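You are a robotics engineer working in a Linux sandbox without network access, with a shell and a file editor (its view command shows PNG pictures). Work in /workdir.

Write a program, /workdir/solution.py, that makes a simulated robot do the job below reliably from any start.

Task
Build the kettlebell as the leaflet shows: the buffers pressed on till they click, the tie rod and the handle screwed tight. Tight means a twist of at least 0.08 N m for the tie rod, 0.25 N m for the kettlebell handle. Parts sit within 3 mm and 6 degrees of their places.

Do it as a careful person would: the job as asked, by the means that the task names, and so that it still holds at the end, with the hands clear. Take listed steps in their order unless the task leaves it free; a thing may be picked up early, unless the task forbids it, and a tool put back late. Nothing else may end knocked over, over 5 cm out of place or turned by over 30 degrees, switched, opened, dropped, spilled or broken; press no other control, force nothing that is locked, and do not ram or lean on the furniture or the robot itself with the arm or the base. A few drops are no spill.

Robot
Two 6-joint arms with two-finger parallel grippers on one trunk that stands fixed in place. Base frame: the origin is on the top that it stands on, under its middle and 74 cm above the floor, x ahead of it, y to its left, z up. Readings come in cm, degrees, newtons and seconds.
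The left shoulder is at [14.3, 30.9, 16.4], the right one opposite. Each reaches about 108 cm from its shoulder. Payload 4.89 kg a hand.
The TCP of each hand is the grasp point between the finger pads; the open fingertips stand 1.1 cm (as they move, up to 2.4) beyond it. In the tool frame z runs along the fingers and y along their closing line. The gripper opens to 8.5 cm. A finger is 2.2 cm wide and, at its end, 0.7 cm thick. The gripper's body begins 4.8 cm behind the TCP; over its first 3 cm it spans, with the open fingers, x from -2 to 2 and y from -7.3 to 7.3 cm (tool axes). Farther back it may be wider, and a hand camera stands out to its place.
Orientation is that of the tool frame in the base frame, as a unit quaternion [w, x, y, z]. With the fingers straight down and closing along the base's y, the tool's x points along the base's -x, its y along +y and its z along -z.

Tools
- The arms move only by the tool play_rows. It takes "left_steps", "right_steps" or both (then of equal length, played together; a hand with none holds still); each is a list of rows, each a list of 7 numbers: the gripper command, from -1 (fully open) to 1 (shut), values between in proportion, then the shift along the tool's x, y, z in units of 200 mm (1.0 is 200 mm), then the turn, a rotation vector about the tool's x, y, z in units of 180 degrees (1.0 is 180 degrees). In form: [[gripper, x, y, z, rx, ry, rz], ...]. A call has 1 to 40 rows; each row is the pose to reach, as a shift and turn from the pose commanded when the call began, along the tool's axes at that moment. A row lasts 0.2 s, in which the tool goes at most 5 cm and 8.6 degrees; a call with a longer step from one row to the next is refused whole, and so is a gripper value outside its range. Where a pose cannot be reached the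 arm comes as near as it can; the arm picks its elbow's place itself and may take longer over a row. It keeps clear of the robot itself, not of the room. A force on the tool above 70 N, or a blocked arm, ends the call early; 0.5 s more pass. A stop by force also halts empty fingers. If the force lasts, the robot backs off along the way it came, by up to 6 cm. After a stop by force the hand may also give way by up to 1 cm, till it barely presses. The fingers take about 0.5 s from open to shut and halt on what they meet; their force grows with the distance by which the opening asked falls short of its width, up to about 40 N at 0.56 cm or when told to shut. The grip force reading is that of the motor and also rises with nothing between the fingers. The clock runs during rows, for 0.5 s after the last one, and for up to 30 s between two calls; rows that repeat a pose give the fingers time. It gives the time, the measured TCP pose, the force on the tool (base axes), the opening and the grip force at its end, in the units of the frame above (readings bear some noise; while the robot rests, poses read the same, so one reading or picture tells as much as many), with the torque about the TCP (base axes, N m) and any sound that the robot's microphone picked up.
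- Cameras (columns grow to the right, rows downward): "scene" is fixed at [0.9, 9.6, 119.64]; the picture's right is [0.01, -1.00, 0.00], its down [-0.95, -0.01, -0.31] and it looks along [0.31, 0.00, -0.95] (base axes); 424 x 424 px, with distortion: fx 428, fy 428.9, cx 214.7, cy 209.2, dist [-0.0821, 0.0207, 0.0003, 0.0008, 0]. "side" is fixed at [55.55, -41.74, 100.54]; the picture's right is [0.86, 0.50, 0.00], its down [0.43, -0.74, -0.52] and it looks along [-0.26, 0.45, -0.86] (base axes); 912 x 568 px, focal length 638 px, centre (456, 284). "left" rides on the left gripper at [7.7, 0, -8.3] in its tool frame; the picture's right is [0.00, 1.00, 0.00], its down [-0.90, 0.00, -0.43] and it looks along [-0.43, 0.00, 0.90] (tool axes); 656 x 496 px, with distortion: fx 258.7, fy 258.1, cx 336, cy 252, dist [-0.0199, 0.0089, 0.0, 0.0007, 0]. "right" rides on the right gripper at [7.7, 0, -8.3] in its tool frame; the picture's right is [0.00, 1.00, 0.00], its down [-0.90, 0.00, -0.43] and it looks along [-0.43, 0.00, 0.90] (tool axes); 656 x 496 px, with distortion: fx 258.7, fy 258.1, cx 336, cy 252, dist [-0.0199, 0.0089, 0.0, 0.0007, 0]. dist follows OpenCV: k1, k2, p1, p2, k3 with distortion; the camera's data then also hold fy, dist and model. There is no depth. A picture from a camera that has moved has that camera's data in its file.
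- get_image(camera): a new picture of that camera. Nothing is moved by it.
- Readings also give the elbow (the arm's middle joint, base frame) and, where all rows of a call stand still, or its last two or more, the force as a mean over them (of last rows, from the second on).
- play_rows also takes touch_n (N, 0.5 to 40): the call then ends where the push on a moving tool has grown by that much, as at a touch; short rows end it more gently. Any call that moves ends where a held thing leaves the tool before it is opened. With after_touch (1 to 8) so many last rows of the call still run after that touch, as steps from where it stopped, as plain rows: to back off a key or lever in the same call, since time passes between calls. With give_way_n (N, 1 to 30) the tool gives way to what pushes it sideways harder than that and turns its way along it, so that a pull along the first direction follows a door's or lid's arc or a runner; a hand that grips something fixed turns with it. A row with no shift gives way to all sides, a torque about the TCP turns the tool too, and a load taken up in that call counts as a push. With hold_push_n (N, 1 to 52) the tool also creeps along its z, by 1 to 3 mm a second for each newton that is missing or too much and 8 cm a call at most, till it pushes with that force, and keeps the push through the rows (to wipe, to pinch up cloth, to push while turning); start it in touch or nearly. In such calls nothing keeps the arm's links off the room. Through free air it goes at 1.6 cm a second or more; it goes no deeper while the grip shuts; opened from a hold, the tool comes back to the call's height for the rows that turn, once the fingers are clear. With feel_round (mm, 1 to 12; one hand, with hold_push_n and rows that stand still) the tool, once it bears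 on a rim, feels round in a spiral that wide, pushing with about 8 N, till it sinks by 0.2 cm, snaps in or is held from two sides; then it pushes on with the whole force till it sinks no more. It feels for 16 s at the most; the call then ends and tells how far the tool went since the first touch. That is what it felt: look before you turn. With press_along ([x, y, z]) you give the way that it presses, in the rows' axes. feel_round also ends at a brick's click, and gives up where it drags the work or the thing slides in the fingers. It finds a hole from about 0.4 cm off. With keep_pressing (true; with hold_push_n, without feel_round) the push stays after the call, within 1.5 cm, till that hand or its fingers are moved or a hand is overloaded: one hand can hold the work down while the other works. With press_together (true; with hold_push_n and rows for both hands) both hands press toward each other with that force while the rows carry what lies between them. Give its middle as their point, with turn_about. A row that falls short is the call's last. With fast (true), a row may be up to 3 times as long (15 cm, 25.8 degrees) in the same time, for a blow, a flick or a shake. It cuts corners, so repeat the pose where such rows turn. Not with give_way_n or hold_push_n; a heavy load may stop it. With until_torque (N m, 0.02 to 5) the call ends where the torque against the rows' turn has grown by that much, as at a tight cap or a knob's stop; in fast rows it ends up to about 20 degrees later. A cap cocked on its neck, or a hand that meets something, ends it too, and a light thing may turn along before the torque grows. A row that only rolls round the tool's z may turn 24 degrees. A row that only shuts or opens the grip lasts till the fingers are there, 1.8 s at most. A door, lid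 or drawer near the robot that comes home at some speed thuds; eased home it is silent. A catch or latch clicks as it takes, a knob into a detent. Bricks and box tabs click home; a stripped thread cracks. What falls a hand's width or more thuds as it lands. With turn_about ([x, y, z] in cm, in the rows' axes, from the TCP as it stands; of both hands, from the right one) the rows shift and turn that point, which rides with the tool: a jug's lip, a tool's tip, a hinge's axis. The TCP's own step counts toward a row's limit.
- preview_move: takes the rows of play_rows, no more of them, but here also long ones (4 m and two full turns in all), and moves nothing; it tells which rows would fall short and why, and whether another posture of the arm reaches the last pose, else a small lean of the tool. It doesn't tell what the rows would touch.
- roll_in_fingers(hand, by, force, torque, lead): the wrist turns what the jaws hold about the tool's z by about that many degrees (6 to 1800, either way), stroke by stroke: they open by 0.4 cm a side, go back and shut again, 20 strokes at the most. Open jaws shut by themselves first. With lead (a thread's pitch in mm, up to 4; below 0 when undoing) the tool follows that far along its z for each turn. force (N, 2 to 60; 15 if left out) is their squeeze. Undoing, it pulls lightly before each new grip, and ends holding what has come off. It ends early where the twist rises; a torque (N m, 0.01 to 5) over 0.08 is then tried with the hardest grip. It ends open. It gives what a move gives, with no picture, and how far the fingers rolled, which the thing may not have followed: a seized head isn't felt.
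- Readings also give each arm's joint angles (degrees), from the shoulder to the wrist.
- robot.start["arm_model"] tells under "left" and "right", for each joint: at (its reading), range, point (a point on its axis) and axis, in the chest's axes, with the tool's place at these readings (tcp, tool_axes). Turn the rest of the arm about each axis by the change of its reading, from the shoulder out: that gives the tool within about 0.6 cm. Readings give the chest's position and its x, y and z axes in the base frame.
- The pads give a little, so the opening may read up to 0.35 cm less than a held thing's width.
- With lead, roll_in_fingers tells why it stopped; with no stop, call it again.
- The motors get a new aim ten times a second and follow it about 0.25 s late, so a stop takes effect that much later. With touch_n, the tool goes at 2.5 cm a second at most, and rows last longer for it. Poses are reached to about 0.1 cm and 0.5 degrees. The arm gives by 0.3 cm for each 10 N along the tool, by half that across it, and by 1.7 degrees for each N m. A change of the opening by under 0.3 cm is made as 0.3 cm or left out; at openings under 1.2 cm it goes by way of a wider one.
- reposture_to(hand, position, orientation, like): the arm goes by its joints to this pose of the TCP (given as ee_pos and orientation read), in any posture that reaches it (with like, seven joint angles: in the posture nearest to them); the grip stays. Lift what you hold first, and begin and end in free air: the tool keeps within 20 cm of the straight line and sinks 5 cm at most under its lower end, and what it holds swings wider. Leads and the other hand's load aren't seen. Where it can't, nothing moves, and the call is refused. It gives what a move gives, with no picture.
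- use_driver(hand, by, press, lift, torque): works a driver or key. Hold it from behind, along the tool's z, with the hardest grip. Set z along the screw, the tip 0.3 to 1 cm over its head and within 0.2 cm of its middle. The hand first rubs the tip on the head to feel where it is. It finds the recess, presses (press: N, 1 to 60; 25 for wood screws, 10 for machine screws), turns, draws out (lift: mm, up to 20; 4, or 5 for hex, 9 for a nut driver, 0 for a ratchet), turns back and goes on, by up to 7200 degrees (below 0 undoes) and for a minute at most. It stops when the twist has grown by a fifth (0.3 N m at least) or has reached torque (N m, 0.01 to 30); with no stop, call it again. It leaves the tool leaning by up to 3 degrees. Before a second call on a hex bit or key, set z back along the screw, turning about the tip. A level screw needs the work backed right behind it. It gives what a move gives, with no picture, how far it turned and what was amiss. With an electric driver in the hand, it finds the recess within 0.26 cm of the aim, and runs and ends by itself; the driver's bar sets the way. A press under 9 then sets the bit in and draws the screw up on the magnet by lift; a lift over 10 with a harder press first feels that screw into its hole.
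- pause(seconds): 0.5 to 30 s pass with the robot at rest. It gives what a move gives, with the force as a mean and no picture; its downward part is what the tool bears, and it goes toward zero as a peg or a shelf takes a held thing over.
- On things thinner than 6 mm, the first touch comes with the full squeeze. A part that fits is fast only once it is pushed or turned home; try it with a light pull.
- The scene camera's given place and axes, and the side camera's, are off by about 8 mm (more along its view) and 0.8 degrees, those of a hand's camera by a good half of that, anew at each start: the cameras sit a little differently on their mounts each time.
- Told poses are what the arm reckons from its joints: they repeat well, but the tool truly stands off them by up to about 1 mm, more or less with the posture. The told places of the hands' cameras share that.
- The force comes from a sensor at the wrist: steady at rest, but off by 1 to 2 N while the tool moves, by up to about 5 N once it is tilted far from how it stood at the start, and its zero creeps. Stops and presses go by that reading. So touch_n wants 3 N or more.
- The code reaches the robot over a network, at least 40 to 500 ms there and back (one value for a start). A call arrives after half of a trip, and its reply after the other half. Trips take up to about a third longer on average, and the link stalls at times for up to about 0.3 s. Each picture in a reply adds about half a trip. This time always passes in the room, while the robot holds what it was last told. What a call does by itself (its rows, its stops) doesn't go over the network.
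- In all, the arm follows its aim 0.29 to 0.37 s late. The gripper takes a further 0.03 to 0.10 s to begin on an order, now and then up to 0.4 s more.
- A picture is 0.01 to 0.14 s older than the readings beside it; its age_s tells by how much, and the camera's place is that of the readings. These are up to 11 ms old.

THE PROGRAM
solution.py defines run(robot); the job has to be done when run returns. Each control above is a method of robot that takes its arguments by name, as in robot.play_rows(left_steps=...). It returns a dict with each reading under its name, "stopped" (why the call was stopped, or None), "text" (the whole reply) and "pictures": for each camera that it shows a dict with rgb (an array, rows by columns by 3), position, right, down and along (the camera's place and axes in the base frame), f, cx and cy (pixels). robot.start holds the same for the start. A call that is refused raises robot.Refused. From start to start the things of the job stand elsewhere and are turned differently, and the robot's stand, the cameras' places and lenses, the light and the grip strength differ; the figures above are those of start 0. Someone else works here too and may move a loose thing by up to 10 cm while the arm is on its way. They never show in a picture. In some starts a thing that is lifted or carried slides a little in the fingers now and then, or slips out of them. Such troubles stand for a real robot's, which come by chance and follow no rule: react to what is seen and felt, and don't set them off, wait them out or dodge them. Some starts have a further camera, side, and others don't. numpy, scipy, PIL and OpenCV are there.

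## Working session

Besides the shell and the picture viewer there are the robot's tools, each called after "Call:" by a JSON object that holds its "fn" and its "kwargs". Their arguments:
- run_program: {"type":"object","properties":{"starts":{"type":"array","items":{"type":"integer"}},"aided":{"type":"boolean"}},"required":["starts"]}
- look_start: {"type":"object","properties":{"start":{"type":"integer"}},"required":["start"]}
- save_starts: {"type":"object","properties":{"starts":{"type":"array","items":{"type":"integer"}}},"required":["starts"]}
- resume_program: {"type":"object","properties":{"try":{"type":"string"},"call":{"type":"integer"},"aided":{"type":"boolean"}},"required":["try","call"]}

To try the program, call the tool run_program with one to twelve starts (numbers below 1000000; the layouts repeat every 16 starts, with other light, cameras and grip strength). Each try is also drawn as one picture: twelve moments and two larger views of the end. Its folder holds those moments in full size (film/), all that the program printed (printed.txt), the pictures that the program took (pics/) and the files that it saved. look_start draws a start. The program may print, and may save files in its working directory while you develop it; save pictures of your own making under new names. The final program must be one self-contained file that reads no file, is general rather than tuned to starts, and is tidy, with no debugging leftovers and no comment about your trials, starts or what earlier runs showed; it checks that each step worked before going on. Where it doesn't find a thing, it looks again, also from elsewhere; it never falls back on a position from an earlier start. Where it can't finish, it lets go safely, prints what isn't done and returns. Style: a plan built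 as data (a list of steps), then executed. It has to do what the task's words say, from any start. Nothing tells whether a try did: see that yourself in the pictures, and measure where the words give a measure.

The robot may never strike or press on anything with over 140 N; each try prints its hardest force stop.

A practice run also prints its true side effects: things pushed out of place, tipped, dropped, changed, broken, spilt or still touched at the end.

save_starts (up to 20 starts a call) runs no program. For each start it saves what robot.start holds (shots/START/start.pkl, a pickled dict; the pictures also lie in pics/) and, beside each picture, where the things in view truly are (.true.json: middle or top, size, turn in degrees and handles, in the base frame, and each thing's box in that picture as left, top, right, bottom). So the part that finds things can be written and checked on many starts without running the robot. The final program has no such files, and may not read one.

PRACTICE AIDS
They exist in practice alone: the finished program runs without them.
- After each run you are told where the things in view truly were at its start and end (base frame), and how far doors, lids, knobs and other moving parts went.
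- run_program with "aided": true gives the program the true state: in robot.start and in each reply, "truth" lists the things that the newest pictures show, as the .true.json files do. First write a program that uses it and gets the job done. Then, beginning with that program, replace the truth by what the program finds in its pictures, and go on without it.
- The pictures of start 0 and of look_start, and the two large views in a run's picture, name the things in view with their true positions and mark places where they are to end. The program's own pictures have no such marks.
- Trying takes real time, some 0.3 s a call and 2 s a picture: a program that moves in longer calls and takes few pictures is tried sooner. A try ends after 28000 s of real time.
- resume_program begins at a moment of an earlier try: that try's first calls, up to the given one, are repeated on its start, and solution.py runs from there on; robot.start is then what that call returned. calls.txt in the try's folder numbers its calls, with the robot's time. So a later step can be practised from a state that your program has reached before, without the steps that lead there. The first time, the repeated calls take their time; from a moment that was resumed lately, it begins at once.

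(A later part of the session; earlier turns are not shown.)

```bash
cd /workdir && ls . src dev runs | head -120 && cat src/p1.py
```

```text
.:
dev
pics
runs
shots
solution.py
src
start0

dev:
a.png
b.png
c.png
c1.py
e1.py
e10.py
e2.py
e3.py
e4.py
e5.py
e6.py
e7.py
e8.py
e9.py
hands.png
kin_check.py
lay.py
leaf0.png
lib0.py
m1.py
m10.py
m2.py
m3.py
m4.py
m5.py
m6.py
m7.py
m8.py
m9.py
m9l.npy
m9r.npy
s1.py
scenes.png
sides.png
view.py
vis0.py

runs:
002_start12
003_start9
004_start9
005_start9
006_start9
007_start9
008_start9
009_start9
010_start9
011_start9
012_start9
013_start9
014_start0
015_start0
015_start1
015_start2
015_start3
015_start4
015_start5
015_start6
015_start7

src:
p1.py
p3.py
"""Builds the kettlebell of the leaflet with two arms and their hand cameras.

Lengths are in cm, angles in degrees, forces in N and torques in N m; places
are in the robot's base frame. A part's own frame has its origin in the middle
of its foot and its z along its axis. The job itself is PLAN, at the end.
"""
import itertools
import math
from dataclasses import dataclass

import cv2
import numpy as np
from scipy import ndimage
from scipy.optimize import least_squares
from scipy.spatial.distance import cdist
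from scipy.spatial.transform import Rotation

HANDS = ("left", "right")
OTHER = {"left": "right", "right": "left"}
X, Y, Z = np.eye(3)


class Setback(Exception):
    """An attempt failed in a way that allows another one."""


class Stuck(Exception):
    """The job cannot go on."""


# ---------------------------------------------------------------- geometry

def turn(vector):
    """The matrix of a rotation vector."""
    return Rotation.from_rotvec(np.radians(vector)).as_matrix()


def turn_vector(matrix):
    return np.degrees(Rotation.from_matrix(matrix).as_rotvec())


def about(axis, angles):
    """The matrices of turns about axis 0, 1 or 2, for any array of angles."""
    a = np.radians(angles)
    i, j = (axis + 1) % 3, (axis + 2) % 3
    m = np.zeros(np.shape(a) + (3, 3))
    m[..., axis, axis] = 1
    m[..., i, i] = m[..., j, j] = np.cos(a)
    m[..., j, i], m[..., i, j] = np.sin(a), -np.sin(a)
    return m


def length(v):
    return np.sqrt(np.sum(np.square(v), axis=-1))


def unit(v):
    return v / (length(v)[..., None] + 1e-9)


def heading(angle):
    """Level unit vectors at these angles from the x axis."""
    return about(2, angle)[..., 0]


def bearing(v):
    return math.degrees(math.atan2(v[1], v[0]))


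def wrap(angle, period=360):
    return (angle + period / 2) % period - period / 2


class Pose:
    """A place p and an orientation R; `@` chains poses or maps points."""

    def __init__(self, p=(0, 0, 0), R=np.eye(3)):
        self.p, self.R = np.array(p, float), R

    def __matmul__(self, other):
        if isinstance(other, Pose):
            return Pose(self @ other.p, self.R @ other.R)
        return np.asarray(other) @ self.R.T + self.p

    def inverse(self):
        return Pose(-self.p @ self.R, self.R.T)

    def shifted(self, by):
        return Pose(self.p + by, self.R)

    def raised(self, by):
        return self.shifted(by * Z)

    def toward(self, other, share):
        spin = turn_vector(self.R.T @ other.R)
        return Pose(self.p + share * (other.p - self.p), self.R @ turn(share * spin))

    def gap(self, other):
        """The distance and the angle to another pose."""
        return length(self.p - other.p), length(turn_vector(self.R.T @ other.R))

    @property
    def yaw(self):
        return bearing(self.R[:, 0])

    @property
    def lean(self):
        """The angle of its z axis from straight up."""
        return math.degrees(math.acos(np.clip(self.R[2, 2], -1, 1)))


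def upright(p, yaw=0):
    return Pose(p, about(2, yaw))


def downward(p, yaw=0, tilt=0):
    """A tool pose with the fingers down; a tilt swings them toward the camera's side."""
    return Pose(p, about(2, yaw) @ np.diag([-1., 1, -1]) @ about(1, tilt))


# ---------------------------------------------------------------- the arms

SHOULDER = np.array([6, -42, 16.4])  # of the right arm; the left one is its mirror image
UPPER_ARM, FOREARM, WRIST_SIDE, WRIST_AHEAD, WRIST_TO_TCP = 42.5, 39.2, 13.4, 10, 24.2
TOOL_AT_ZERO = np.array([[-1., 0, 0], [0, 0, 1], [0, 1, 0]])
MIRROR = {"left": np.array([1., -1, 1]), "right": np.ones(3)}
JOINT_RANGE = np.array([[-165, -90, 10, -60, 15, -170], [165, 108, 161, 268, 165, 170]])
FULL_OPENING = 8.5


def joints_for(hand, pose):
    """The joint angles that reach a tool pose with the elbow up, or None."""
    m = MIRROR[hand]
    R = pose.R * np.outer(m, m)
    wrist = pose.p * m - WRIST_TO_TCP * R[:, 2] - SHOULDER
    reach = math.hypot(wrist[0], wrist[1])
    if reach < WRIST_SIDE + 2:
        return None
    q1 = bearing(wrist) - math.degrees(math.asin(WRIST_SIDE / reach))
    R = about(2, -q1) @ R
    q5 = math.degrees(math.acos(np.clip(R[1, 2], -1, 1)))
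    pitch = math.atan2(-R[0, 2], -R[2, 2])
    out = math.sqrt(reach ** 2 - WRIST_SIDE ** 2) - WRIST_AHEAD * math.cos(pitch)
    up = wrist[2] + WRIST_AHEAD * math.sin(pitch)
    bend = (out ** 2 + up ** 2 - UPPER_ARM ** 2 - FOREARM ** 2) / (2 * UPPER_ARM * FOREARM)
    if abs(bend) > 1:
        return None
    q3 = math.acos(bend)
    q2 = math.atan2(out, up) - math.atan2(FOREARM * math.sin(q3), UPPER_ARM + FOREARM * bend)
    q4 = wrap(math.degrees(q2 + q3 - pitch) - 104) + 104
    roll = (about(1, math.degrees(pitch)) @ about(0, -q5)).T @ R @ TOOL_AT_ZERO.T
    q6 = math.degrees(math.atan2(roll[0, 2], roll[0, 0]))
    q = np.array([q1, math.degrees(q2), math.degrees(q3), q4, q5, q6])
    return q if np.all((q > JOINT_RANGE[0]) & (q < JOINT_RANGE[1])) else None


def link_frames(hand, q):
    """Places (n, 5, 3) and axes (n, 5, 3, 3) of the four links and the tool, for n postures."""
    q = np.atleast_2d(q)
    A = about(2, q[:, 0])
    B = A @ about(1, q[:, 1])
    C = B @ about(1, q[:, 2])
    D = C @ about(1, -q[:, 3])
    E = D @ about(0, -q[:, 4]) @ about(1, q[:, 5]) @ TOOL_AT_ZERO
    shoulder = np.tile(SHOULDER, (len(q), 1))
    elbow = shoulder + UPPER_ARM * B[..., 2]
    wrist = elbow + FOREARM * C[..., 2] + WRIST_SIDE * A[..., 1]
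    tcp = wrist + WRIST_AHEAD * D[..., 0] + WRIST_TO_TCP * E[..., 2]
    m = MIRROR[hand]
    return (np.stack([shoulder, shoulder, elbow, wrist, tcp], 1) * m,
            np.stack([A, B, C, D, E * m], 1) * m[:, None])


def tool_poses(hand, q):
    places, axes = link_frames(hand, q)
    return [Pose(p, R) for p, R in zip(places[:, 4], axes[:, 4])]


def fingertip(opening):
    """How far the fingertips stand beyond the TCP."""
    return math.sqrt(5.715 ** 2 - (opening / 2 - 0.49) ** 2) - 3.29


# ---------------------------------------------------------------- collision model

def beads(*rods):
    """Balls (x, y, z, radius) strung along each rod (one end, other end, radius)."""
    balls = []
    for a, b, r in rods:
        count = math.ceil(length(np.subtract(a, b)) / r) + 1
        balls += [[*p, r] for p in np.linspace(a, b, count)]
    return np.array(balls)


LINKS = (
    beads(((0, 0, -16), (0, 0, -13), 7.7), ((0, 0, -9), (0, 0, 2.5), 6.5)),
    beads(((0, 7, 0), (0, 16, 0), 6.5), ((0, 13.8, 6), (0, 13.8, 37), 5.2),
          ((0, 1, 42.5), (0, 16, 42.5), 6.5)),
    beads(((0, 0.7, 6), (0, 0.7, 35), 4.3), ((0, -1.5, 39.2), (0, 9, 39.2), 4.6)),
    beads(((-2, 0, 0), (6, 0, 0), 4.6)),
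)
PALM = beads(((0, 0, -26.5), (0, 0, -9.5), 4.5),
             ((8, -1.2, -9.8), (8, 1.2, -9.8), 2.4), ((5, 0, -12), (5, 0, -12), 2.6),
             ((-5.5, -1.5, -10), (-5.5, 1.5, -10), 3))
MAST = beads(((0, 0, 0), (0, 0, 3), 5.3), ((-12, -1.2, 8.5), (5.5, -1.2, 8.5), 2.7),
             ((-12, 1.2, 8.5), (5.5, 1.2, 8.5), 2.7), ((0, 0, 11), (-15, 0, 70), 3.2),
             ((-15, 0, 72), (-6, 0, 92), 6), ((0, -5, 100), (0, 5, 100), 13))


def finger_balls(opening):
    """The balls of both fingers in the tool frame, down to the pads' lowest edges."""
    tip, y = fingertip(opening), opening / 2
    rods = [((x, y + 0.3, tip - 0.5), (x, y + 0.3, tip - 1.5), 0.55) for x in (-0.7, 0, 0.7)]
    rods += [((x, y + 0.5, tip - 2.3), (x, y + 0.7, tip - 3.2), 0.85) for x in (-0.5, 0.5)]
    rods += [((0, y + 1.2, tip - 4.9), (0, 5 + 0.1 * opening, -6.6), 1.9)]
    one = beads(*rods)
    return np.vstack([one, one * [1, -1, 1, 1]])


def arm_balls(hand, q, on_tool):
    """The balls (n, m, 4) of an arm's links and of what rides on its tool, for n postures."""
    places, axes = link_frames(hand, q)
    groups = []
    for k, balls in enumerate((*LINKS, on_tool)):
        centres = places[:, None, k] + balls[:, :3] @ axes[:, k].transpose(0, 2, 1)
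        groups.append(np.dstack([centres, np.broadcast_to(balls[:, 3], centres.shape[:2])]))
    return np.concatenate(groups, axis=1).astype(np.float32)


def ball_gaps(a, b):
    """For each set of balls in a (n, m, 4), its least gap to the balls b (k, 4)."""
    flat = a.reshape(-1, 4)
    gaps = (cdist(flat[:, :3], b[:, :3]) - b[:, 3]).min(axis=1) - flat[:, 3]
    return gaps.reshape(a.shape[:2]).min(axis=1)


def post_gaps(a, posts):
    """The same against upright posts (x, y, radius, top) that stand on the table."""
    flat = a.reshape(-1, 4)
    side = cdist(flat[:, :2], posts[:, :2]) - posts[:, 2]
    over = flat[:, 2:3] - posts[:, 3]
    gaps = np.hypot(side.clip(0), over.clip(0)) + np.maximum(side, over).clip(max=0)
    return (gaps.min(axis=1) - flat[:, 3]).reshape(a.shape[:2]).min(axis=1)


@dataclass
class Room:
    """The bounds of the work place. They are drawn tight until the cameras have seen them."""
    wall: float = 54.0           # y of the wall on the left
    edge: float = -48.0          # y of the table's right edge; another bench follows it
    leaflet_x: float = 45.0      # the foot of the leaflet, which leans toward the front wall
    leaflet_y: tuple = (-28.0, 33.0)

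    def gaps(self, balls):
        x, y, z, r = np.moveaxis(balls, -1, 0)
        leaflet = np.max([0.86 * (self.leaflet_x - x) + 0.51 * z, z - 26.5,
                          self.leaflet_y[0] - y, y - self.leaflet_y[1]], axis=0)
        bench = np.maximum(y - self.edge + 8, z - 30)
        nearest = np.min([leaflet, bench, self.wall - y, self.leaflet_x + 20.5 - x], axis=0)
        return (nearest - r).min(axis=-1)
```

```bash
cd /workdir && cat src/p3.py && cat dev/s1.py
```

```text
# ---------------------------------------------------------------- driving the arms

ROW_SHIFT, ROW_TURN, ROWS_PER_CALL = 4.5, 8.0, 20
POSE_NOISE = np.diag([0.04] * 3 + [math.radians(0.22)] * 3) ** 2


class Arms:
    """Plays poses as rows. Rows count from the commanded pose, which no reading tells,
    so a Kalman filter keeps track of it (the aim)."""

    def __init__(self, robot):
        self.robot, self.reading = robot, robot.start
        self.aim, self.doubt = {}, {}
        self.grip = {hand: 1 - 2 * min(self.opening(hand) / FULL_OPENING, 1) for hand in HANDS}
        for hand in HANDS:
            self.reset_aim(hand)

    def pose(self, hand):
        w, *xyz = self.reading[hand + "_orientation"]
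        return Pose(self.reading[hand + "_ee_pos"], Rotation.from_quat([*xyz, w]).as_matrix())

    def joints(self, hand):
        return np.delete(self.reading[hand + "_joint angles"], 2)

    def opening(self, hand):
        return self.reading[hand + "_width"]

    def force(self, hand):
        return np.array(self.reading[hand + "_force"])

    def torque(self, hand):
        return np.array(self.reading[hand + "_torque"])

    def heard(self, *words):
        lines = [line for line in self.reading["text"].splitlines() if line.startswith("heard")]
        return any(word in line for line in lines for word in words)

    def reset_aim(self, hand):
        self.aim[hand], self.doubt[hand] = self.pose(hand), 2 * POSE_NOISE

    def advance_aim(self, hand, target, free):
        carry = np.eye(6)
        carry[:3, 3:] = np.cross(np.eye(3), target.p - self.aim[hand].p).T
        doubt = carry @ self.doubt[hand] @ carry.T + 0.02 * POSE_NOISE
        if free:
            seen = self.pose(hand)
            miss = np.r_[seen.p - target.p, np.radians(turn_vector(seen.R @ target.R.T))]
            gain = doubt @ np.linalg.inv(doubt + POSE_NOISE)
            fix, doubt = gain @ miss, doubt - gain @ doubt
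            target = Pose(target.p + fix[:3], turn(np.degrees(fix[3:])) @ target.R)
        self.aim[hand], self.doubt[hand] = target, doubt

    def play(self, hand, poses, free=True, **options):
        """One call; `free` says that the tool touches nothing. Returns why it stopped, or None."""
        start = self.aim[hand]
        rows = [[self.grip[hand], *(step.p / 20).tolist(), *(turn_vector(step.R) / 180).tolist()]
                for step in (start.inverse() @ pose for pose in poses)]
        self.reading = self.robot.play_rows(**{hand + "_steps": rows}, **options)
        stopped = self.reading["stopped"]
        distance, angle = self.pose(hand).gap(poses[-1])
        if stopped and "row's line" in stopped:
            way = poses[-1].p - start.p
            share = (self.pose(hand).p - start.p) @ way / max(way @ way, 1e-6)
            self.advance_aim(hand, start.toward(poses[-1], share), free=False)
        elif stopped or "hold_push_n" in options or "give_way_n" in options:
            self.reset_aim(hand)
        elif free and (distance > 0.8 or angle > 2.5):
            self.reset_aim(hand)
            return "the arm fell short"
        else:
            self.advance_aim(hand, poses[-1], free)
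        return stopped

    def follow(self, hand, poses, **options):
        calls = math.ceil(len(poses) / ROWS_PER_CALL)
        for k in range(calls):
            stopped = self.play(hand, poses[k * len(poses) // calls:(k + 1) * len(poses) // calls],
                                **options)
            if stopped:
                return stopped
        return None

    def line(self, hand, target, step=ROW_SHIFT, **options):
        distance, angle = self.aim[hand].gap(target)
        count = max(1, math.ceil(max(distance / step, angle / ROW_TURN)))
        poses = [self.aim[hand].toward(target, k / count) for k in range(1, count + 1)]
        return self.follow(hand, poses + [target], **options)

    def jaws(self, hand, opening):
        """Opens the fingers to this width; 0 grips."""
        self.grip[hand] = 1 - 2 * opening / FULL_OPENING
        self.play(hand, [self.aim[hand]] * 2, free=False)


def joint_line(a, b, step=4):
    return np.linspace(a, b, max(2, math.ceil(np.abs(b - a).max() / step) + 1))


def refuges():
    """Postures in which an idle arm can wait, with its hand high."""
    shapes = ((-35, 115, 80), (-15, 95, 80), (5, 75, 80), (25, 55, 80), (0, 50, 50), (10, 25, 125))
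    return np.array([[q1, q2, q3, q4, 90, 0] for q1 in range(-75, 121, 15) for q2, q3, q4 in shapes], float)


class Mover:
    """Finds and plays free paths, and has the other arm make way."""
    ARM_GAP, ROOM_GAP, THING_GAP = 1.5, 1.0, 2.0

    def __init__(self, arms, room, posts):
        self.arms, self.room, self.posts = arms, room, posts
        self.load = {hand: np.zeros((0, 4)) for hand in HANDS}
        self.refuges = refuges()

    def balls(self, hand, q, opening=None):
        opening = self.arms.opening(hand) if opening is None else opening
        return arm_balls(hand, q, np.vstack([PALM, finger_balls(opening), self.load[hand]]))

    def slack(self, hand, q, opening=None, ignore=(), thing_gap=THING_GAP):
        """For n postures, the spare room (n, 3) toward the robot, the room and the things."""
        balls = self.balls(hand, q, opening)
        column, upper_arm, forearm, wrist = np.cumsum([len(link) for link in LINKS])
        own = balls[:, wrist + 2:, None] - balls[:, None, :forearm - 5] * [1, 1, 1, -1]
        fixed = np.vstack([MAST, self.balls(OTHER[hand], np.zeros(6))[0, :column]])
        robot = np.minimum((length(own[..., :3]) - own[..., 3]).min(axis=(1, 2)),
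                           ball_gaps(balls[:, column:], fixed))
        moving = balls[:, column:]
        table = (moving[..., 2] - moving[..., 3]).min(axis=1)
        things = np.minimum(post_gaps(moving, self.posts(ignore)) - thing_gap, 10 * table)
        return np.c_[robot - self.ARM_GAP, self.room.gaps(moving) - self.ROOM_GAP, things]

    def paths(self, hand, a, b):
        """Joint paths from a to b: straight, then over raised or drawn-in postures."""
        ends = tool_poses(hand, np.array([a, b]))
        yield joint_line(a, b)
        for rise in (3, 7, 12, 18, 26):
            top = max(end.p[2] for end in ends) + rise - 3
            vias = [joints_for(hand, end.raised(max(0, top - end.p[2]))) for end in ends]
            if all(via is not None for via in vias):
                middle = (vias[0] + vias[1]) / 2
                for bow in (0, 15, -15, 30, -30):
                    stops = [a, vias[0], middle + bow * np.array([0, 1, -1, 0, 0, 0]), vias[1], b]
                    yield np.vstack([joint_line(p, q)[:-1] for p, q in zip(stops, stops[1:])
                                     if np.abs(p - q).max() > 0.01] + [b])
        for via in self.refuges[np.argsort(np.abs(self.refuges - (a + b) / 2)[:, :3].sum(axis=1))]:
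            via = np.r_[via[:5], (a[5] + b[5]) / 2]
            yield np.vstack([joint_line(a, via)[:-1], joint_line(via, b)])

    def route(self, hand, goal, avoid=None):
        """A free joint path to the goal, or None. No part of it is tighter than its ends."""
        start = self.arms.joints(hand)
        least = self.slack(hand, np.array([start, goal])).min(axis=0).clip(max=0) - 0.3
        for path in self.paths(hand, start, goal):
            if np.any((path < JOINT_RANGE[0] - 3) | (path > JOINT_RANGE[1] + 3)):
                continue
            if np.all(self.slack(hand, path) >= least):
                gaps = [9] if avoid is None else ball_gaps(self.balls(hand, path), avoid)
                if min(gaps) >= min(self.ARM_GAP, gaps[0] - 0.3):
                    return path
        return None

    def hiding_places(self, hand, postures):
        """The postures of the other arm that keep out of these, nearest first."""
        other = OTHER[hand]
        here = self.arms.joints(other)
        swept = self.balls(hand, postures).reshape(-1, 4)
        swept = swept[swept[:, 3] > 1]
        places = self.refuges[self.slack(other, self.refuges).min(axis=1) > 1]
        places[:, 5] = here[5]
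        places = np.vstack([here, places[np.argsort(np.abs(places - here)[:, :4].sum(axis=1))]])
        balls = self.balls(other, places)
        column = len(LINKS[0])
        gaps = ball_gaps(balls[:, column:][:, balls[0, column:, 3] > 1], swept)
        wanted = min(5, gaps.max() - 0.3)
        return places[gaps >= max(wanted, self.ARM_GAP)]

    def make_way(self, hand, postures):
        other = OTHER[hand]
        standing = self.balls(hand, self.arms.joints(hand))[0]
        for place in self.hiding_places(hand, postures)[:6]:
            if np.allclose(place, self.arms.joints(other)):
                return
            path = self.route(other, place, avoid=standing)
            if path is not None:
                return self.drive(other, path)
        raise Setback("the other arm cannot make way")

    def drive(self, hand, path):
        fine = np.vstack([joint_line(p, q, 0.4)[1:] for p, q in zip(path, path[1:])])
        poses = tool_poses(hand, fine)
        rows, last = [], self.arms.aim[hand]
        for pose, after in zip(poses, poses[1:]):
            distance, angle = last.gap(after)
            if distance > ROW_SHIFT or angle > ROW_TURN:
                rows.append(last := pose)
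        stopped = self.arms.follow(hand, rows + [poses[-1]] * 2)
        if stopped:
            raise Setback(stopped)

    def travel(self, hand, target, then=()):
        """Takes the tool to a pose; the other arm also keeps clear of the poses in `then`."""
        postures = [joints_for(hand, pose) for pose in (target, *then)]
        path = None if any(q is None for q in postures) else self.route(hand, postures[0])
        if path is None:
            raise Setback("there is no free way")
        self.make_way(hand, np.vstack([path[min(3, len(path) - 1)::2], *postures]))
        self.drive(hand, path)


import pickle,time
def run(robot):
    arms=Arms(robot);room=Room()
    mover=Mover(arms,room,lambda ignore:np.array([[35,0,16,16.]]))
    def shot(h,n):
        pic=robot.get_image(camera=h)['pictures'][h]
        pickle.dump({'pic':pic,'hand':h,'read':{k:v for k,v in arms.reading.items() if k!='pictures'}},open(f'{n}.pkl','wb'))
    T=robot.start['truth'];base=[t['centre'] for t in T if t['name']=='kettlebell base']
    base=np.array(base[0] if base else [33,2,0],float)*[1,1,0]
    S={'right':[(36,-8,0),(36,-38,0),(28,-42,-90),(28,-22,90),(18,-14,0),(15,-4,-90),(18,16,60),(28,22,120)],
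       'left':[(36,40,0),(32,40,70),(30,24,-90),(36,10,0),(24,18,20),(30,30,140)]}
    for h in('right','left'):
        poses=[downward((x,y,36),yaw) for x,y,yaw in S[h]]
        s=1 if h=='right' else -1
        poses+=[downward(base+heading(s*yaw)*d+z*Z,s*yaw) for yaw,d,z in((120,4,21),(60,6,30),(0,3,21),(-60,9,24),(-100,4,21),(-30,-4,28))]
        for i,P in enumerate(poses):
            t=time.process_time()
            try:
                mover.travel(h,P);shot(h,f'{h[0]}{i}')
                print(h,i,arms.reading['t'],arms.joints(OTHER[h]))
            except Setback as e: print(h,i,'FAILED',e)
```

```bash
cd /workdir && cat dev/vis0.py && cat dev/m2.py && cat dev/m8.py && cat dev/m6.py && cat dev/m9.py && cat dev/view.py dev/lay.py
```

```text
import numpy as np, cv2, pickle, math
from scipy.spatial.transform import Rotation as Rot
from scipy.optimize import least_squares
from scipy import ndimage as ndi
np.set_printoptions(precision=3,suppress=True,linewidth=170)
class View:
    def __init__(s,pic,mount=np.zeros(6)):
        s.pic=pic;s.rgb=pic['rgb'].astype(np.float32)
        s.R0=np.array([pic['right'],pic['down'],pic['along']],float).T
        u,_,vt=np.linalg.svd(s.R0);s.R0=u@vt
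        s.c0=np.array(pic['position'],float)
        s.f=np.array([pic['f'],pic.get('fy',pic['f'])]);s.pp=np.array([pic['cx'],pic['cy']]);s.k=np.array(pic.get('dist',np.zeros(5)),float)
        s.set(mount)
    def set(s,m):
        s.c=s.c0+s.R0@m[:3];s.R=s.R0@Rot.from_rotvec(np.radians(m[3:6])).as_matrix();return s
    def project(s,P):
        Q=(np.asarray(P,float)-s.c)@s.R;x=Q[...,0]/Q[...,2];y=Q[...,1]/Q[...,2];r=x*x+y*y;k=s.k
        g=1+r*(k[0]+r*(k[1]+r*k[4]))
        return np.stack([x*g+2*k[2]*x*y+k[3]*(r+2*x*x),y*g+k[2]*(r+2*y*y)+2*k[3]*x*y],-1)*s.f+s.pp
    def ray(s,uv):
        uv=np.asarray(uv,float);K=np.array([[s.f[0],0,s.pp[0]],[0,s.f[1],s.pp[1]],[0,0,1]])
        xy=cv2.undistortPoints(uv.reshape(-1,1,2),K,s.k).reshape(uv.shape)
        return np.concatenate([xy,np.ones(uv.shape[:-1]+(1,))],-1)@s.R.T
    def plane(s,uv,z):
        d=s.ray(uv);return s.c+d*((z-s.c[2])/d[...,2:])
    def rect(s,c,z,half,res):
        g=np.arange(-half,half,res);X,Y=np.meshgrid(-g,-g,indexing='ij')
        uv=s.project(np.stack([X+c[0],Y+c[1],X*0+z],-1)).astype(np.float32)
        return cv2.remap(s.rgb,uv[...,0],uv[...,1],cv2.INTER_CUBIC)
def load(run,n): return pickle.load(open(f'/workdir/runs/{run}/{n}.pkl','rb'))
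def sample(img,uv):
    uv=uv.astype(np.float32);return cv2.remap(img,uv[...,0],uv[...,1],cv2.INTER_LINEAR,borderMode=cv2.BORDER_REPLICATE)
def circle(c,r,n=90):
    a=np.linspace(0,2*np.pi,n,endpoint=False);return np.array(c,float)+r*np.stack([np.cos(a),np.sin(a),0*a],-1)
def edges(v,P,span,closed=True):
    uv=v.project(P);t=np.roll(uv,-1,0)-np.roll(uv,1,0);t/=np.linalg.norm(t,axis=1)[:,None];n=np.stack([t[:,1],-t[:,0]],-1)
    s=np.arange(-span-1,span+1.01,0.25)
    img=np.log(cv2.GaussianBlur(v.rgb,(0,0),0.6)+25)
    img=cv2.GaussianBlur(v.rgb,(0,0),0.6)
    prof=sum(sample(img,uv[:,None]+n[:,None]*s[None,:,None]+t[:,None]*o) for o in(-1,0,1))/3
    g=np.linalg.norm(ndi.gaussian_filter1d(prof,2,axis=1,order=1),axis=2)
    k=g[:,4:-4].argmax(1)+4;i=np.arange(len(k));a,b,c=g[i,k-1],g[i,k],g[i,k+1]
    off=s[k]+0.25*0.5*(a-c)/(a-2*b+c-1e-9)
    ok=(b>a)&(b>c)&(uv[:,0]>3)&(uv[:,0]<652)&(uv[:,1]>3)&(uv[:,1]<492)&(b>0.3)
    return (uv+n*off[:,None])[ok],b[ok]
def show(img,g=1): return (255*np.clip(img[:,:,::-1]/255.*g,0,1)**0.7).astype(np.uint8).copy()
def overlay(v,curves,centre,half,zoom,g=1):
    u=v.project(centre).astype(int);x0,y0=u-half
    Mx=np.array([[zoom,0,-x0*zoom],[0,zoom,-y0*zoom]],float)
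    im=show(cv2.warpAffine(v.rgb,Mx,(2*half*zoom,)*2,flags=cv2.INTER_CUBIC),g)
    for P in curves:
        uv=v.project(P) if P.shape[-1]==3 else P
        for q in np.clip((uv-[x0,y0])*zoom,-1e4,1e4): cv2.circle(im,(int(round(q[0])),int(round(q[1]))),1,(0,255,0) if P.shape[-1]==3 else (0,0,255),-1)
    return im
import sys;sys.path.insert(0,'/workdir/dev')
from vis0 import *;from view import sheet
import m1
m1.run='004_start9'
def mk(mode):
    def ld(run,n):
        d=load(run,n)
        if mode=='ee':
            h='left' if n[0] in 'ljs' and n[:2]!='sh' else 'right'
            pic=d['pic'];Rc=np.array([pic['right'],pic['down'],pic['along']]).T
            a=math.radians(25.47);T=np.array([[0,1,0],[-math.cos(a),0,-math.sin(a)],[-math.sin(a),0,math.cos(a)]]).T
            R=Rc@T.T
            pic['position']=np.array(d['read'][h+'_ee_pos'])+R@[7.68,0,-8.3]
        return d
    return ld
if __name__=='__main__':
  for mode in('cam','ee'):
    m1.load=mk(mode)
    rb=[f'rb{i}' for i in range(12)]
    V,m,F=m1.bundle(rb+['rod1','rod2','rod3','sh0','sh1'],{'rim':([34.1,-.5,6.6,8.2],rb),'rimi':([34.1,-.5,6.6,7.7],rb),'hole':([34.1,-.5,1.7,0.5],rb),
      'boss':([41.5,-25,9.9,2.15],['sh0','sh1','rod2','rod1']),'bhole':([41.5,-25,9.9,.55],['sh0','sh1','rod2','rod1'])},['hole','boss','rimi','bhole'])
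    np.save('dev/m9r.npy',m)
    for n in rb:
        uv,_=edges(V[n],circle(F['rim'][:3],F['rim'][3]),2);P=V[n].plane(uv,6.6)
        r=least_squares(lambda x:np.linalg.norm(P[:,:2]-x[:2],axis=1)-x[2],F['rim'][[0,1,3]],loss='cauchy',f_scale=.03);print(r.x,end=' ')
    print()
    lb=[f'lb{i}' for i in range(9)];lc=[f'lc{i}' for i in range(4)];lw=[f'lw{i}' for i in range(3)]
    ft={'rim':([34.1,-.5,6.6,8.2],lb),'hole':([34.1,-.5,1.7,0.5],lb),'tube':([39.1,20.4,5.6,1.3],lc),'bore':([39.1,20.4,5.6,.8],lc),'wtop':([30.2,32.9,7,1.7],lw)}
    for k in range(6):
        a=math.radians(-95+60*k);ft[f'h{k}']=([39.1+4.0*math.cos(a),20.4+4.0*math.sin(a),2.8,1.75],lc)
    V,m,F=m1.bundle(lb+lc+lw,ft,[k for k in ft if k!='rim'])
    np.save('dev/m9l.npy',m)
    for n in lb:
        uv,_=edges(V[n],circle(F['rim'][:3],F['rim'][3]),2);P=V[n].plane(uv,6.6)
        r=least_squares(lambda x:np.linalg.norm(P[:,:2]-x[:2],axis=1)-x[2],F['rim'][[0,1,3]],loss='cauchy',f_scale=.03);print(r.x,end=' ')
    print()
  ims=[overlay(V[n],[circle(F[k][:3],F[k][3],40) for k in F],[39.1,20.4,3],100,3) for n in lc[:3]]+[overlay(V[n],[circle(F[k][:3],F[k][3],40) for k in F],[30.2,32.9,6],50,6) for n in lw]
  sheet(ims,3,'/workdir/dev/a.png')
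import sys;sys.path.insert(0,'/workdir/dev')
from m6 import *
def L8(n,run='008_start9'):
    d=load(run,n);pic=d['pic'];Rc=np.array([pic['right'],pic['down'],pic['along']]).T
    a=math.radians(25.47);T=np.array([[0,1,0],[-math.cos(a),0,-math.sin(a)],[-math.sin(a),0,math.cos(a)]]).T
    R=Rc@T.T;p=np.array(d['read']['right_ee_pos']);pic['position']=p+R@[7.68,0,-8.3]
    v=View(pic,mr);v.tool=(p,R);return v
def ring(c,r,ax,n=60):
    ax=np.array(ax,float);ax/=np.linalg.norm(ax);e=np.cross(ax,[0,1,.01]);e/=np.linalg.norm(e);f=np.cross(ax,e);a=np.linspace(0,2*np.pi,n,endpoint=False)[:,None]
    return c+r*(e*np.cos(a)+f*np.sin(a)),-e*np.sin(a)+f*np.cos(a)
def ball(v,c,r):
    d=v.c-c;L=np.linalg.norm(d);return ring(c+d*r*r/L/L,r*math.sqrt(1-r*r/L/L),d,120)
def fit(V,model,x,spans,prior=None):
    x=np.array(x,float);x0=x.copy()
    for span in spans:
        E=[]
        for v in V:
            P,T,ok=model(x,v);uv,n,o=edges2(v,P,T,span);E.append((v,uv,n,ok&o))
        r=least_squares(lambda x:np.concatenate([((v.project(model(x,v)[0])-uv)*n).sum(1)[o] for v,uv,n,o in E]+([(x-x0)*prior] if prior is not None else [])),x,loss='cauchy',f_scale=span/5);x=r.x
    return x,np.median(abs(r.fun))
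if __name__=='__main__':
    def m(x,v):
        P,T=ball(v,x[:3],x[3]);return P,T,(P[:,2]>x[2]+.3)&(P[:,2]<8)
    V=[G(n) for n in('sh0','sh1','rod1','rod2','rod3','ha0')]
    x,e=fit(V,m,[41.39,-25.08,.5,8.2],(5,3,2,1.5));print(x,e)
    ims=[overlay(v,[m(x,v)[0][m(x,v)[2]]],[41.4,-25,3],150,2,1.2) for v in V[:3]]
    def m2(x,v):
        P,T=ring(x[:3],x[3],[0,0,1]);Q,U=ring(x[:3],x[4],[0,0,1]);return np.r_[P,Q],np.r_[T,U],np.ones(120,bool)
    print(fit(V[:4],m2,[41.39,-25.08,9.9,2.15,.54],(3,2,1.5)))
    R0=x[3]
    for n in('sh_grip','sh_held','sh_over','sh_in','sh_rel','sh_top'):
        v=L8(n);p,R=v.tool;z=p[2]-.95 if n not in('sh_rel','sh_top') else 16.25
        xy=p[:2] if n!='sh_top' else [34.06,-.6]
        def m3(x,v):
            P,T=ball(v,x[:3],R0);return P,T,(v.project(P)[:,1]<290)
        a,e=fit([v],m3,[*xy,z-9.9+x[2]],(6,3,2,1.5),[0,0,300])
        b,e2=fit([v],m2,[*xy,z,2.15,.54],(5,3,2,1.5),[0,0,300,300,300])
        print(n,p,'ball',a,round(e,2),'boss',b[:3],round(e2,2),'tilt',np.degrees((b-np.r_[a,0,0])[:2]/9.4))
        if n in('sh_grip','sh_in','sh_top'):ims.append(overlay(v,[m3(a,v)[0],m2(b,v)[0]],a,150,2,1.2))
    sheet(ims,3,'/workdir/dev/a.png')
import sys;sys.path.insert(0,'/workdir/dev')
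from m4 import *
def centreline(wt,wb,H,rt,rb,n=14):
    # rounded trapezoid in (u across, v from the boss toward the top bar)
    C=np.array([[wb,0],[wt,H],[-wt,H],[-wb,0]],float);P=[]
    for i,r in enumerate((rb,rt,rt,rb)):
        a=C[i-1]-C[i];b=C[(i+1)%4]-C[i];a/=np.linalg.norm(a);b/=np.linalg.norm(b);half=math.acos(a@b)/2
        m=(a+b)/np.linalg.norm(a+b);cc=C[i]+m*r/math.sin(half);s=C[i]+a*r/math.tan(half)-cc;a0=math.atan2(s[1],s[0])
        P+=[cc+r*np.array([math.cos(t),math.sin(t)]) for t in a0+np.linspace(0,math.pi-2*half,n)]
    P=np.array(P+P[:1]);d=np.r_[0,np.cumsum(np.linalg.norm(np.diff(P,axis=0),axis=1))];t=np.linspace(0,d[-1],120,endpoint=False)
    return np.stack([np.interp(t,d,P[:,0]),np.interp(t,d,P[:,1])],-1)
def model(x,v):
    p=x[:3];R=Rot.from_euler('ZXY',x[3:6],degrees=True).as_matrix()
    c=centreline(*x[6:11]);keep=~((abs(c[:,0])<2.6)&(c[:,1]<2))
    P=p+np.c_[c,0*c[:,0]]@R.T;T=np.roll(P,-1,0)-np.roll(P,1,0)
    def sil(P,T,r):
        d=P-v.c;T=T/np.linalg.norm(T,axis=1)[:,None];d=d-T*(d*T).sum(1)[:,None];L=np.linalg.norm(d,axis=1)[:,None];d/=L;N=np.cross(T,d);s=r/L
        return [(P+r*(k*N*np.sqrt(1-s*s)-d*s),T) for k in(1,-1)]
    S=[(a,b,keep) for a,b in sil(P,T,x[11])]
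    a=np.linspace(0,2*np.pi,40,endpoint=False);ring=np.c_[np.cos(a),0*a,np.sin(a)]@R.T;tang=np.c_[-np.sin(a),0*a,np.cos(a)]@R.T
    for vv,sg in((x[13],-1),(x[14],1)):
        Q=p+R[:,1]*vv+x[12]*ring;d=v.c-Q;f1=(d*ring).sum(1)>0;f2=d@R[:,1]*sg>0
        S.append((Q,tang,(f1!=f2)&((abs(np.cos(a))<.7)|(sg<0))))
    return np.vstack([s[0] for s in S]),np.vstack([s[1] for s in S]),np.concatenate([s[2] if len(s)>2 else np.ones(len(s[0]),bool) for s in S])
def edges2(v,P,T,span):
    uv=v.project(P);t=v.project(P+T*.01)-uv;t/=np.linalg.norm(t,axis=1)[:,None];n=np.stack([t[:,1],-t[:,0]],-1)
    s=np.arange(-span-1,span+1.01,0.25);img=cv2.GaussianBlur(v.rgb,(0,0),0.6)
    prof=sum(sample(img,uv[:,None]+n[:,None]*s[None,:,None]+t[:,None]*o) for o in(-1,0,1))/3
    g=np.linalg.norm(ndi.gaussian_filter1d(prof,2,axis=1,order=1),axis=2)
    k=g[:,4:-4].argmax(1)+4;i=np.arange(len(k));a,b,c=g[i,k-1],g[i,k],g[i,k+1]
    off=s[k]+0.25*0.5*(a-c)/(a-2*b+c-1e-9)
    return uv+n*off[:,None],n,(b>a)&(b>c)&(b>2)
if __name__=='__main__':
    V=[G(n) for n in('ha0','ha1','ha2','sh1')]+[View(load('003_start9',n)['pic'],np.array([ 0.129,-0.523,-0.507,-0.094,-0.105,-0.185])) for n in()]
    V+=[G('ha3')]
    x=np.array([45.4,-45.1,2.,9,-6,0,6.8,5.2,8,3,2.5,1.25,2.15,-1.7,1.3])
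    for span in(8,6,4,3,2,1.5,1.5):
        E=[]
        for v in V:
            P,T,ok=model(x,v);uv,n,o=edges2(v,P,T,span);E.append((v,uv,n,ok&o))
        r=least_squares(lambda x:np.concatenate([((v.project(model(x,v)[0])-uv)*n).sum(1)[o] for v,uv,n,o in E]),x,loss='cauchy',f_scale=span/5);x=r.x
    print(x,np.median(abs(r.fun)))
    sheet([overlay(v,[model(x,v)[0][model(x,v)[2]]],[44.7,-41.5,1.5],100,3,1.5) for v in V],3,'/workdir/dev/a.png')
import sys;sys.path.insert(0,'/workdir/dev')
from m8 import *
import m6
SH=np.array([6.96,5.182,8.068,3.012,2.057,1.277,2.028,-1.682,1.277])
def lv(n):
    v=L8(n,'010_start9');d=load('010_start9',n)['read'];q=d['left_orientation']
    v.other=(np.array(d['left_ee_pos']),Rot.from_quat(list(q[1:])+[q[0]]).as_matrix());return v
H0=np.array([[-1.,0,0],[0,0,1],[0,-1,0]])
H0=np.c_[[1,0,0],[0,0,-1],[0,1,0]].astype(float)
def m(x,v):
    p,R=v.other;H=R@Rot.from_rotvec(np.radians(x[3:6])).as_matrix()@H0
    P,T,ok=m6.model(np.r_[p+R@x[:3]+x[6:9],Rot.from_matrix(H).as_euler('ZXY',degrees=True),SH],v)
    L=(P-p)@R
    return P,T,ok&~((abs(L[:,0])<2)&(L[:,2]<3.5))
for names in(['g4'],['g5'],['g6'],['i1'],['i2'],['g5','g6','i1','i2'],['g6','i0','i1','i2','i3']):
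    V=[lv(n) for n in names]
    x,e=fit(V,m,[0,0,8.87,0,0,0,0,0,0],(6,4,3,2,1.5),[0]*6+[300 if len(V)==1 else 1]*3);print(names,x,e)
sheet([overlay(v,[m(x,v)[0][m(x,v)[2]]],v.other[0]-[0,0,5],100,3,1.3) for v in V],3,'/workdir/dev/a.png')
import pickle,sys,cv2,numpy as np
def load(run,n): return pickle.load(open(f'/workdir/runs/{run}/{n}.pkl','rb'))
def bgr(p,g=1.0):
    return (255*np.clip(p['rgb'][:,:,::-1]/255.*g,0,1)**0.75).astype(np.uint8)
def sheet(ims,cols,out):
    h=max(i.shape[0] for i in ims);w=max(i.shape[1] for i in ims)
    ims=[cv2.copyMakeBorder(i,0,h-i.shape[0],0,w-i.shape[1],0) for i in ims]
    while len(ims)%cols: ims.append(ims[0]*0)
    cv2.imwrite(out,np.vstack([np.hstack(ims[r:r+cols]) for r in range(0,len(ims),cols)]))
if __name__=='__main__':
    run,cols,out=sys.argv[1:4]
    ims=[]
    for n in sys.argv[4:]:
        im=bgr(load(run,n)['pic']).copy();cv2.putText(im,n,(5,im.shape[0]-8),0,0.6,(0,255,255),1);ims.append(im)
    sheet(ims,int(cols),'/workdir/dev/'+out)
import json,glob,pickle,numpy as np
def things(i):
    T=[]
    for f in sorted(glob.glob(f'/workdir/shots/{i}/pics/*.true.json')):
        for t in json.load(open(f))['things']:
            if not any(u['name']==t['name'] and u.get('centre')==t.get('centre') for u in T): T.append(t)
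    return T
if __name__=='__main__':
  for i in range(16):
    s=pickle.load(open(f'shots/{i}/start.pkl','rb'))
    print('==',i,s['left_ee_pos'],s['left_orientation'],s['right_ee_pos'],s['right_orientation'],s['chest position'], s['arm_model']['left']['point'][0], s['arm_model']['right']['point'][0])
    print('   cams',{c:(p['position'].tolist(),p['rgb'].shape,p['f']) for c,p in s['pictures'].items() if c in('scene','side')}, [ (p['rgb'].shape,p['f']) for c,p in s['pictures'].items() if c=='left'])
    T=things(i)
    for n in sorted(set(t['name'] for t in T)):
        L=[t for t in T if t['name']==n]
        print('  ',n,len(L),L[0]['size'],[(t['centre'][0],t['centre'][1])+((t['yaw'],t['tilt'],t['centre'][2]) if len(L)==1 else ()) for t in L], [k for k in L[0] if k not in('name','centre','size','yaw','tilt','foot_top_z','box')] or '')
```

```bash
cd /workdir && python3 dev/view.py 015_start0 4 dev/a.png r0 r1 r2 r3 r4 r5 r6 r7 l0 l1 l2 l3 l4 l5 r8 r9; cat runs/015_start0/printed.txt | head -50; ls runs/015_start0 runs/015_start0/pics | head -80
```

```text
right 0 2.9 [-36.8 -36.9 124.4  87.5  90.  -36.8]
right 1 5.7 [-36.8 -36.9 124.4  87.5  90.  -36.8]
right 2 9.3 [-36.8 -36.9 124.4  87.5  90.  -36.8]
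right 3 16.0 [-36.8 -36.9 124.4  87.5  90.  -36.8]
right 4 19.7 [-36.8 -36.9 124.4  87.5  90.  -36.8]
right 5 23.4 [-36.8 -36.9 124.4  87.5  90.  -36.8]
right 6 28.5 [-36.8 -36.9 124.4  87.5  90.  -36.8]
right 7 31.3 [-36.8 -36.9 124.4  87.5  90.  -36.8]
right 8 33.5 [-36.8 -36.9 124.4  87.5  90.  -36.8]
right 9 36.4 [-36.8 -36.9 124.4  87.5  90.  -36.8]
right 10 39.2 [-36.8 -36.9 124.4  87.5  90.  -36.8]
right 11 42.0 [-36.8 -36.9 124.4  87.5  90.  -36.8]
right 12 44.5 [-36.8 -36.9 124.4  87.5  90.  -36.8]
right 13 47.5 [-36.8 -36.9 124.4  87.5  90.  -36.8]
left 0 49.4 [56.6  9.4 89.7 99.1 90.1 86.6]
left 1 52.4 [56.6  9.4 89.7 99.1 90.1 86.6]
left 2 60.9 [ 60.1 -14.9  94.9  80.   90.2  86.9]
left 3 64.5 [ 60.1 -14.9  94.9  80.   90.2  86.9]
left 4 66.6 [ 60.1 -14.9  94.9  80.   90.2  86.9]
left 5 71.1 [ 60.1 -14.9  94.9  80.   90.2  86.9]
left 6 84.3 [ 60.2 -34.9 115.   80.   90.2  87. ]
left 7 87.2 [ 60.2 -34.9 115.   80.   90.2  87. ]
left 8 90.0 [ 60.2 -34.9 115.   80.   90.2  87. ]
left 9 92.9 [ 60.2 -34.9 115.   80.   90.2  87. ]
left 10 95.3 [ 60.2 -34.9 115.   80.   90.2  87. ]
left 11 98.4 [ 60.2 -34.9 115.   80.   90.2  87. ]
runs/015_start0:
calls.txt
film
film.png
l0.pkl
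l1.pkl
l10.pkl
l11.pkl
l2.pkl
l3.pkl
l4.pkl
l5.pkl
l6.pkl
l7.pkl
l8.pkl
l9.pkl
pics
printed.txt
r0.pkl
r1.pkl
r10.pkl
r11.pkl
r12.pkl
r13.pkl
r2.pkl
r3.pkl
r4.pkl
r5.pkl
r6.pkl
r7.pkl
r8.pkl
r9.pkl
solution.py

runs/015_start0/pics:
000_left.json
000_left.png
000_right.json
000_right.png
000_scene.json
000_scene.png
000_side.json
000_side.png
002_right.json
002_right.png
005_right.json
005_right.png
007_right.json
007_right.png
011_right.json
011_right.png
014_right.json
014_right.png
016_right.json
016_right.png
019_right.json
019_right.png
021_right.json
021_right.png
024_right.json
024_right.png
026_right.json
026_right.png
029_right.json
029_right.png
031_right.json
031_right.png
034_right.json
034_right.png
036_right.json
036_right.png
038_left.json
038_left.png
041_left.json
041_left.png
046_left.json
046_left.png
049_left.json
049_left.png
051_left.json
```

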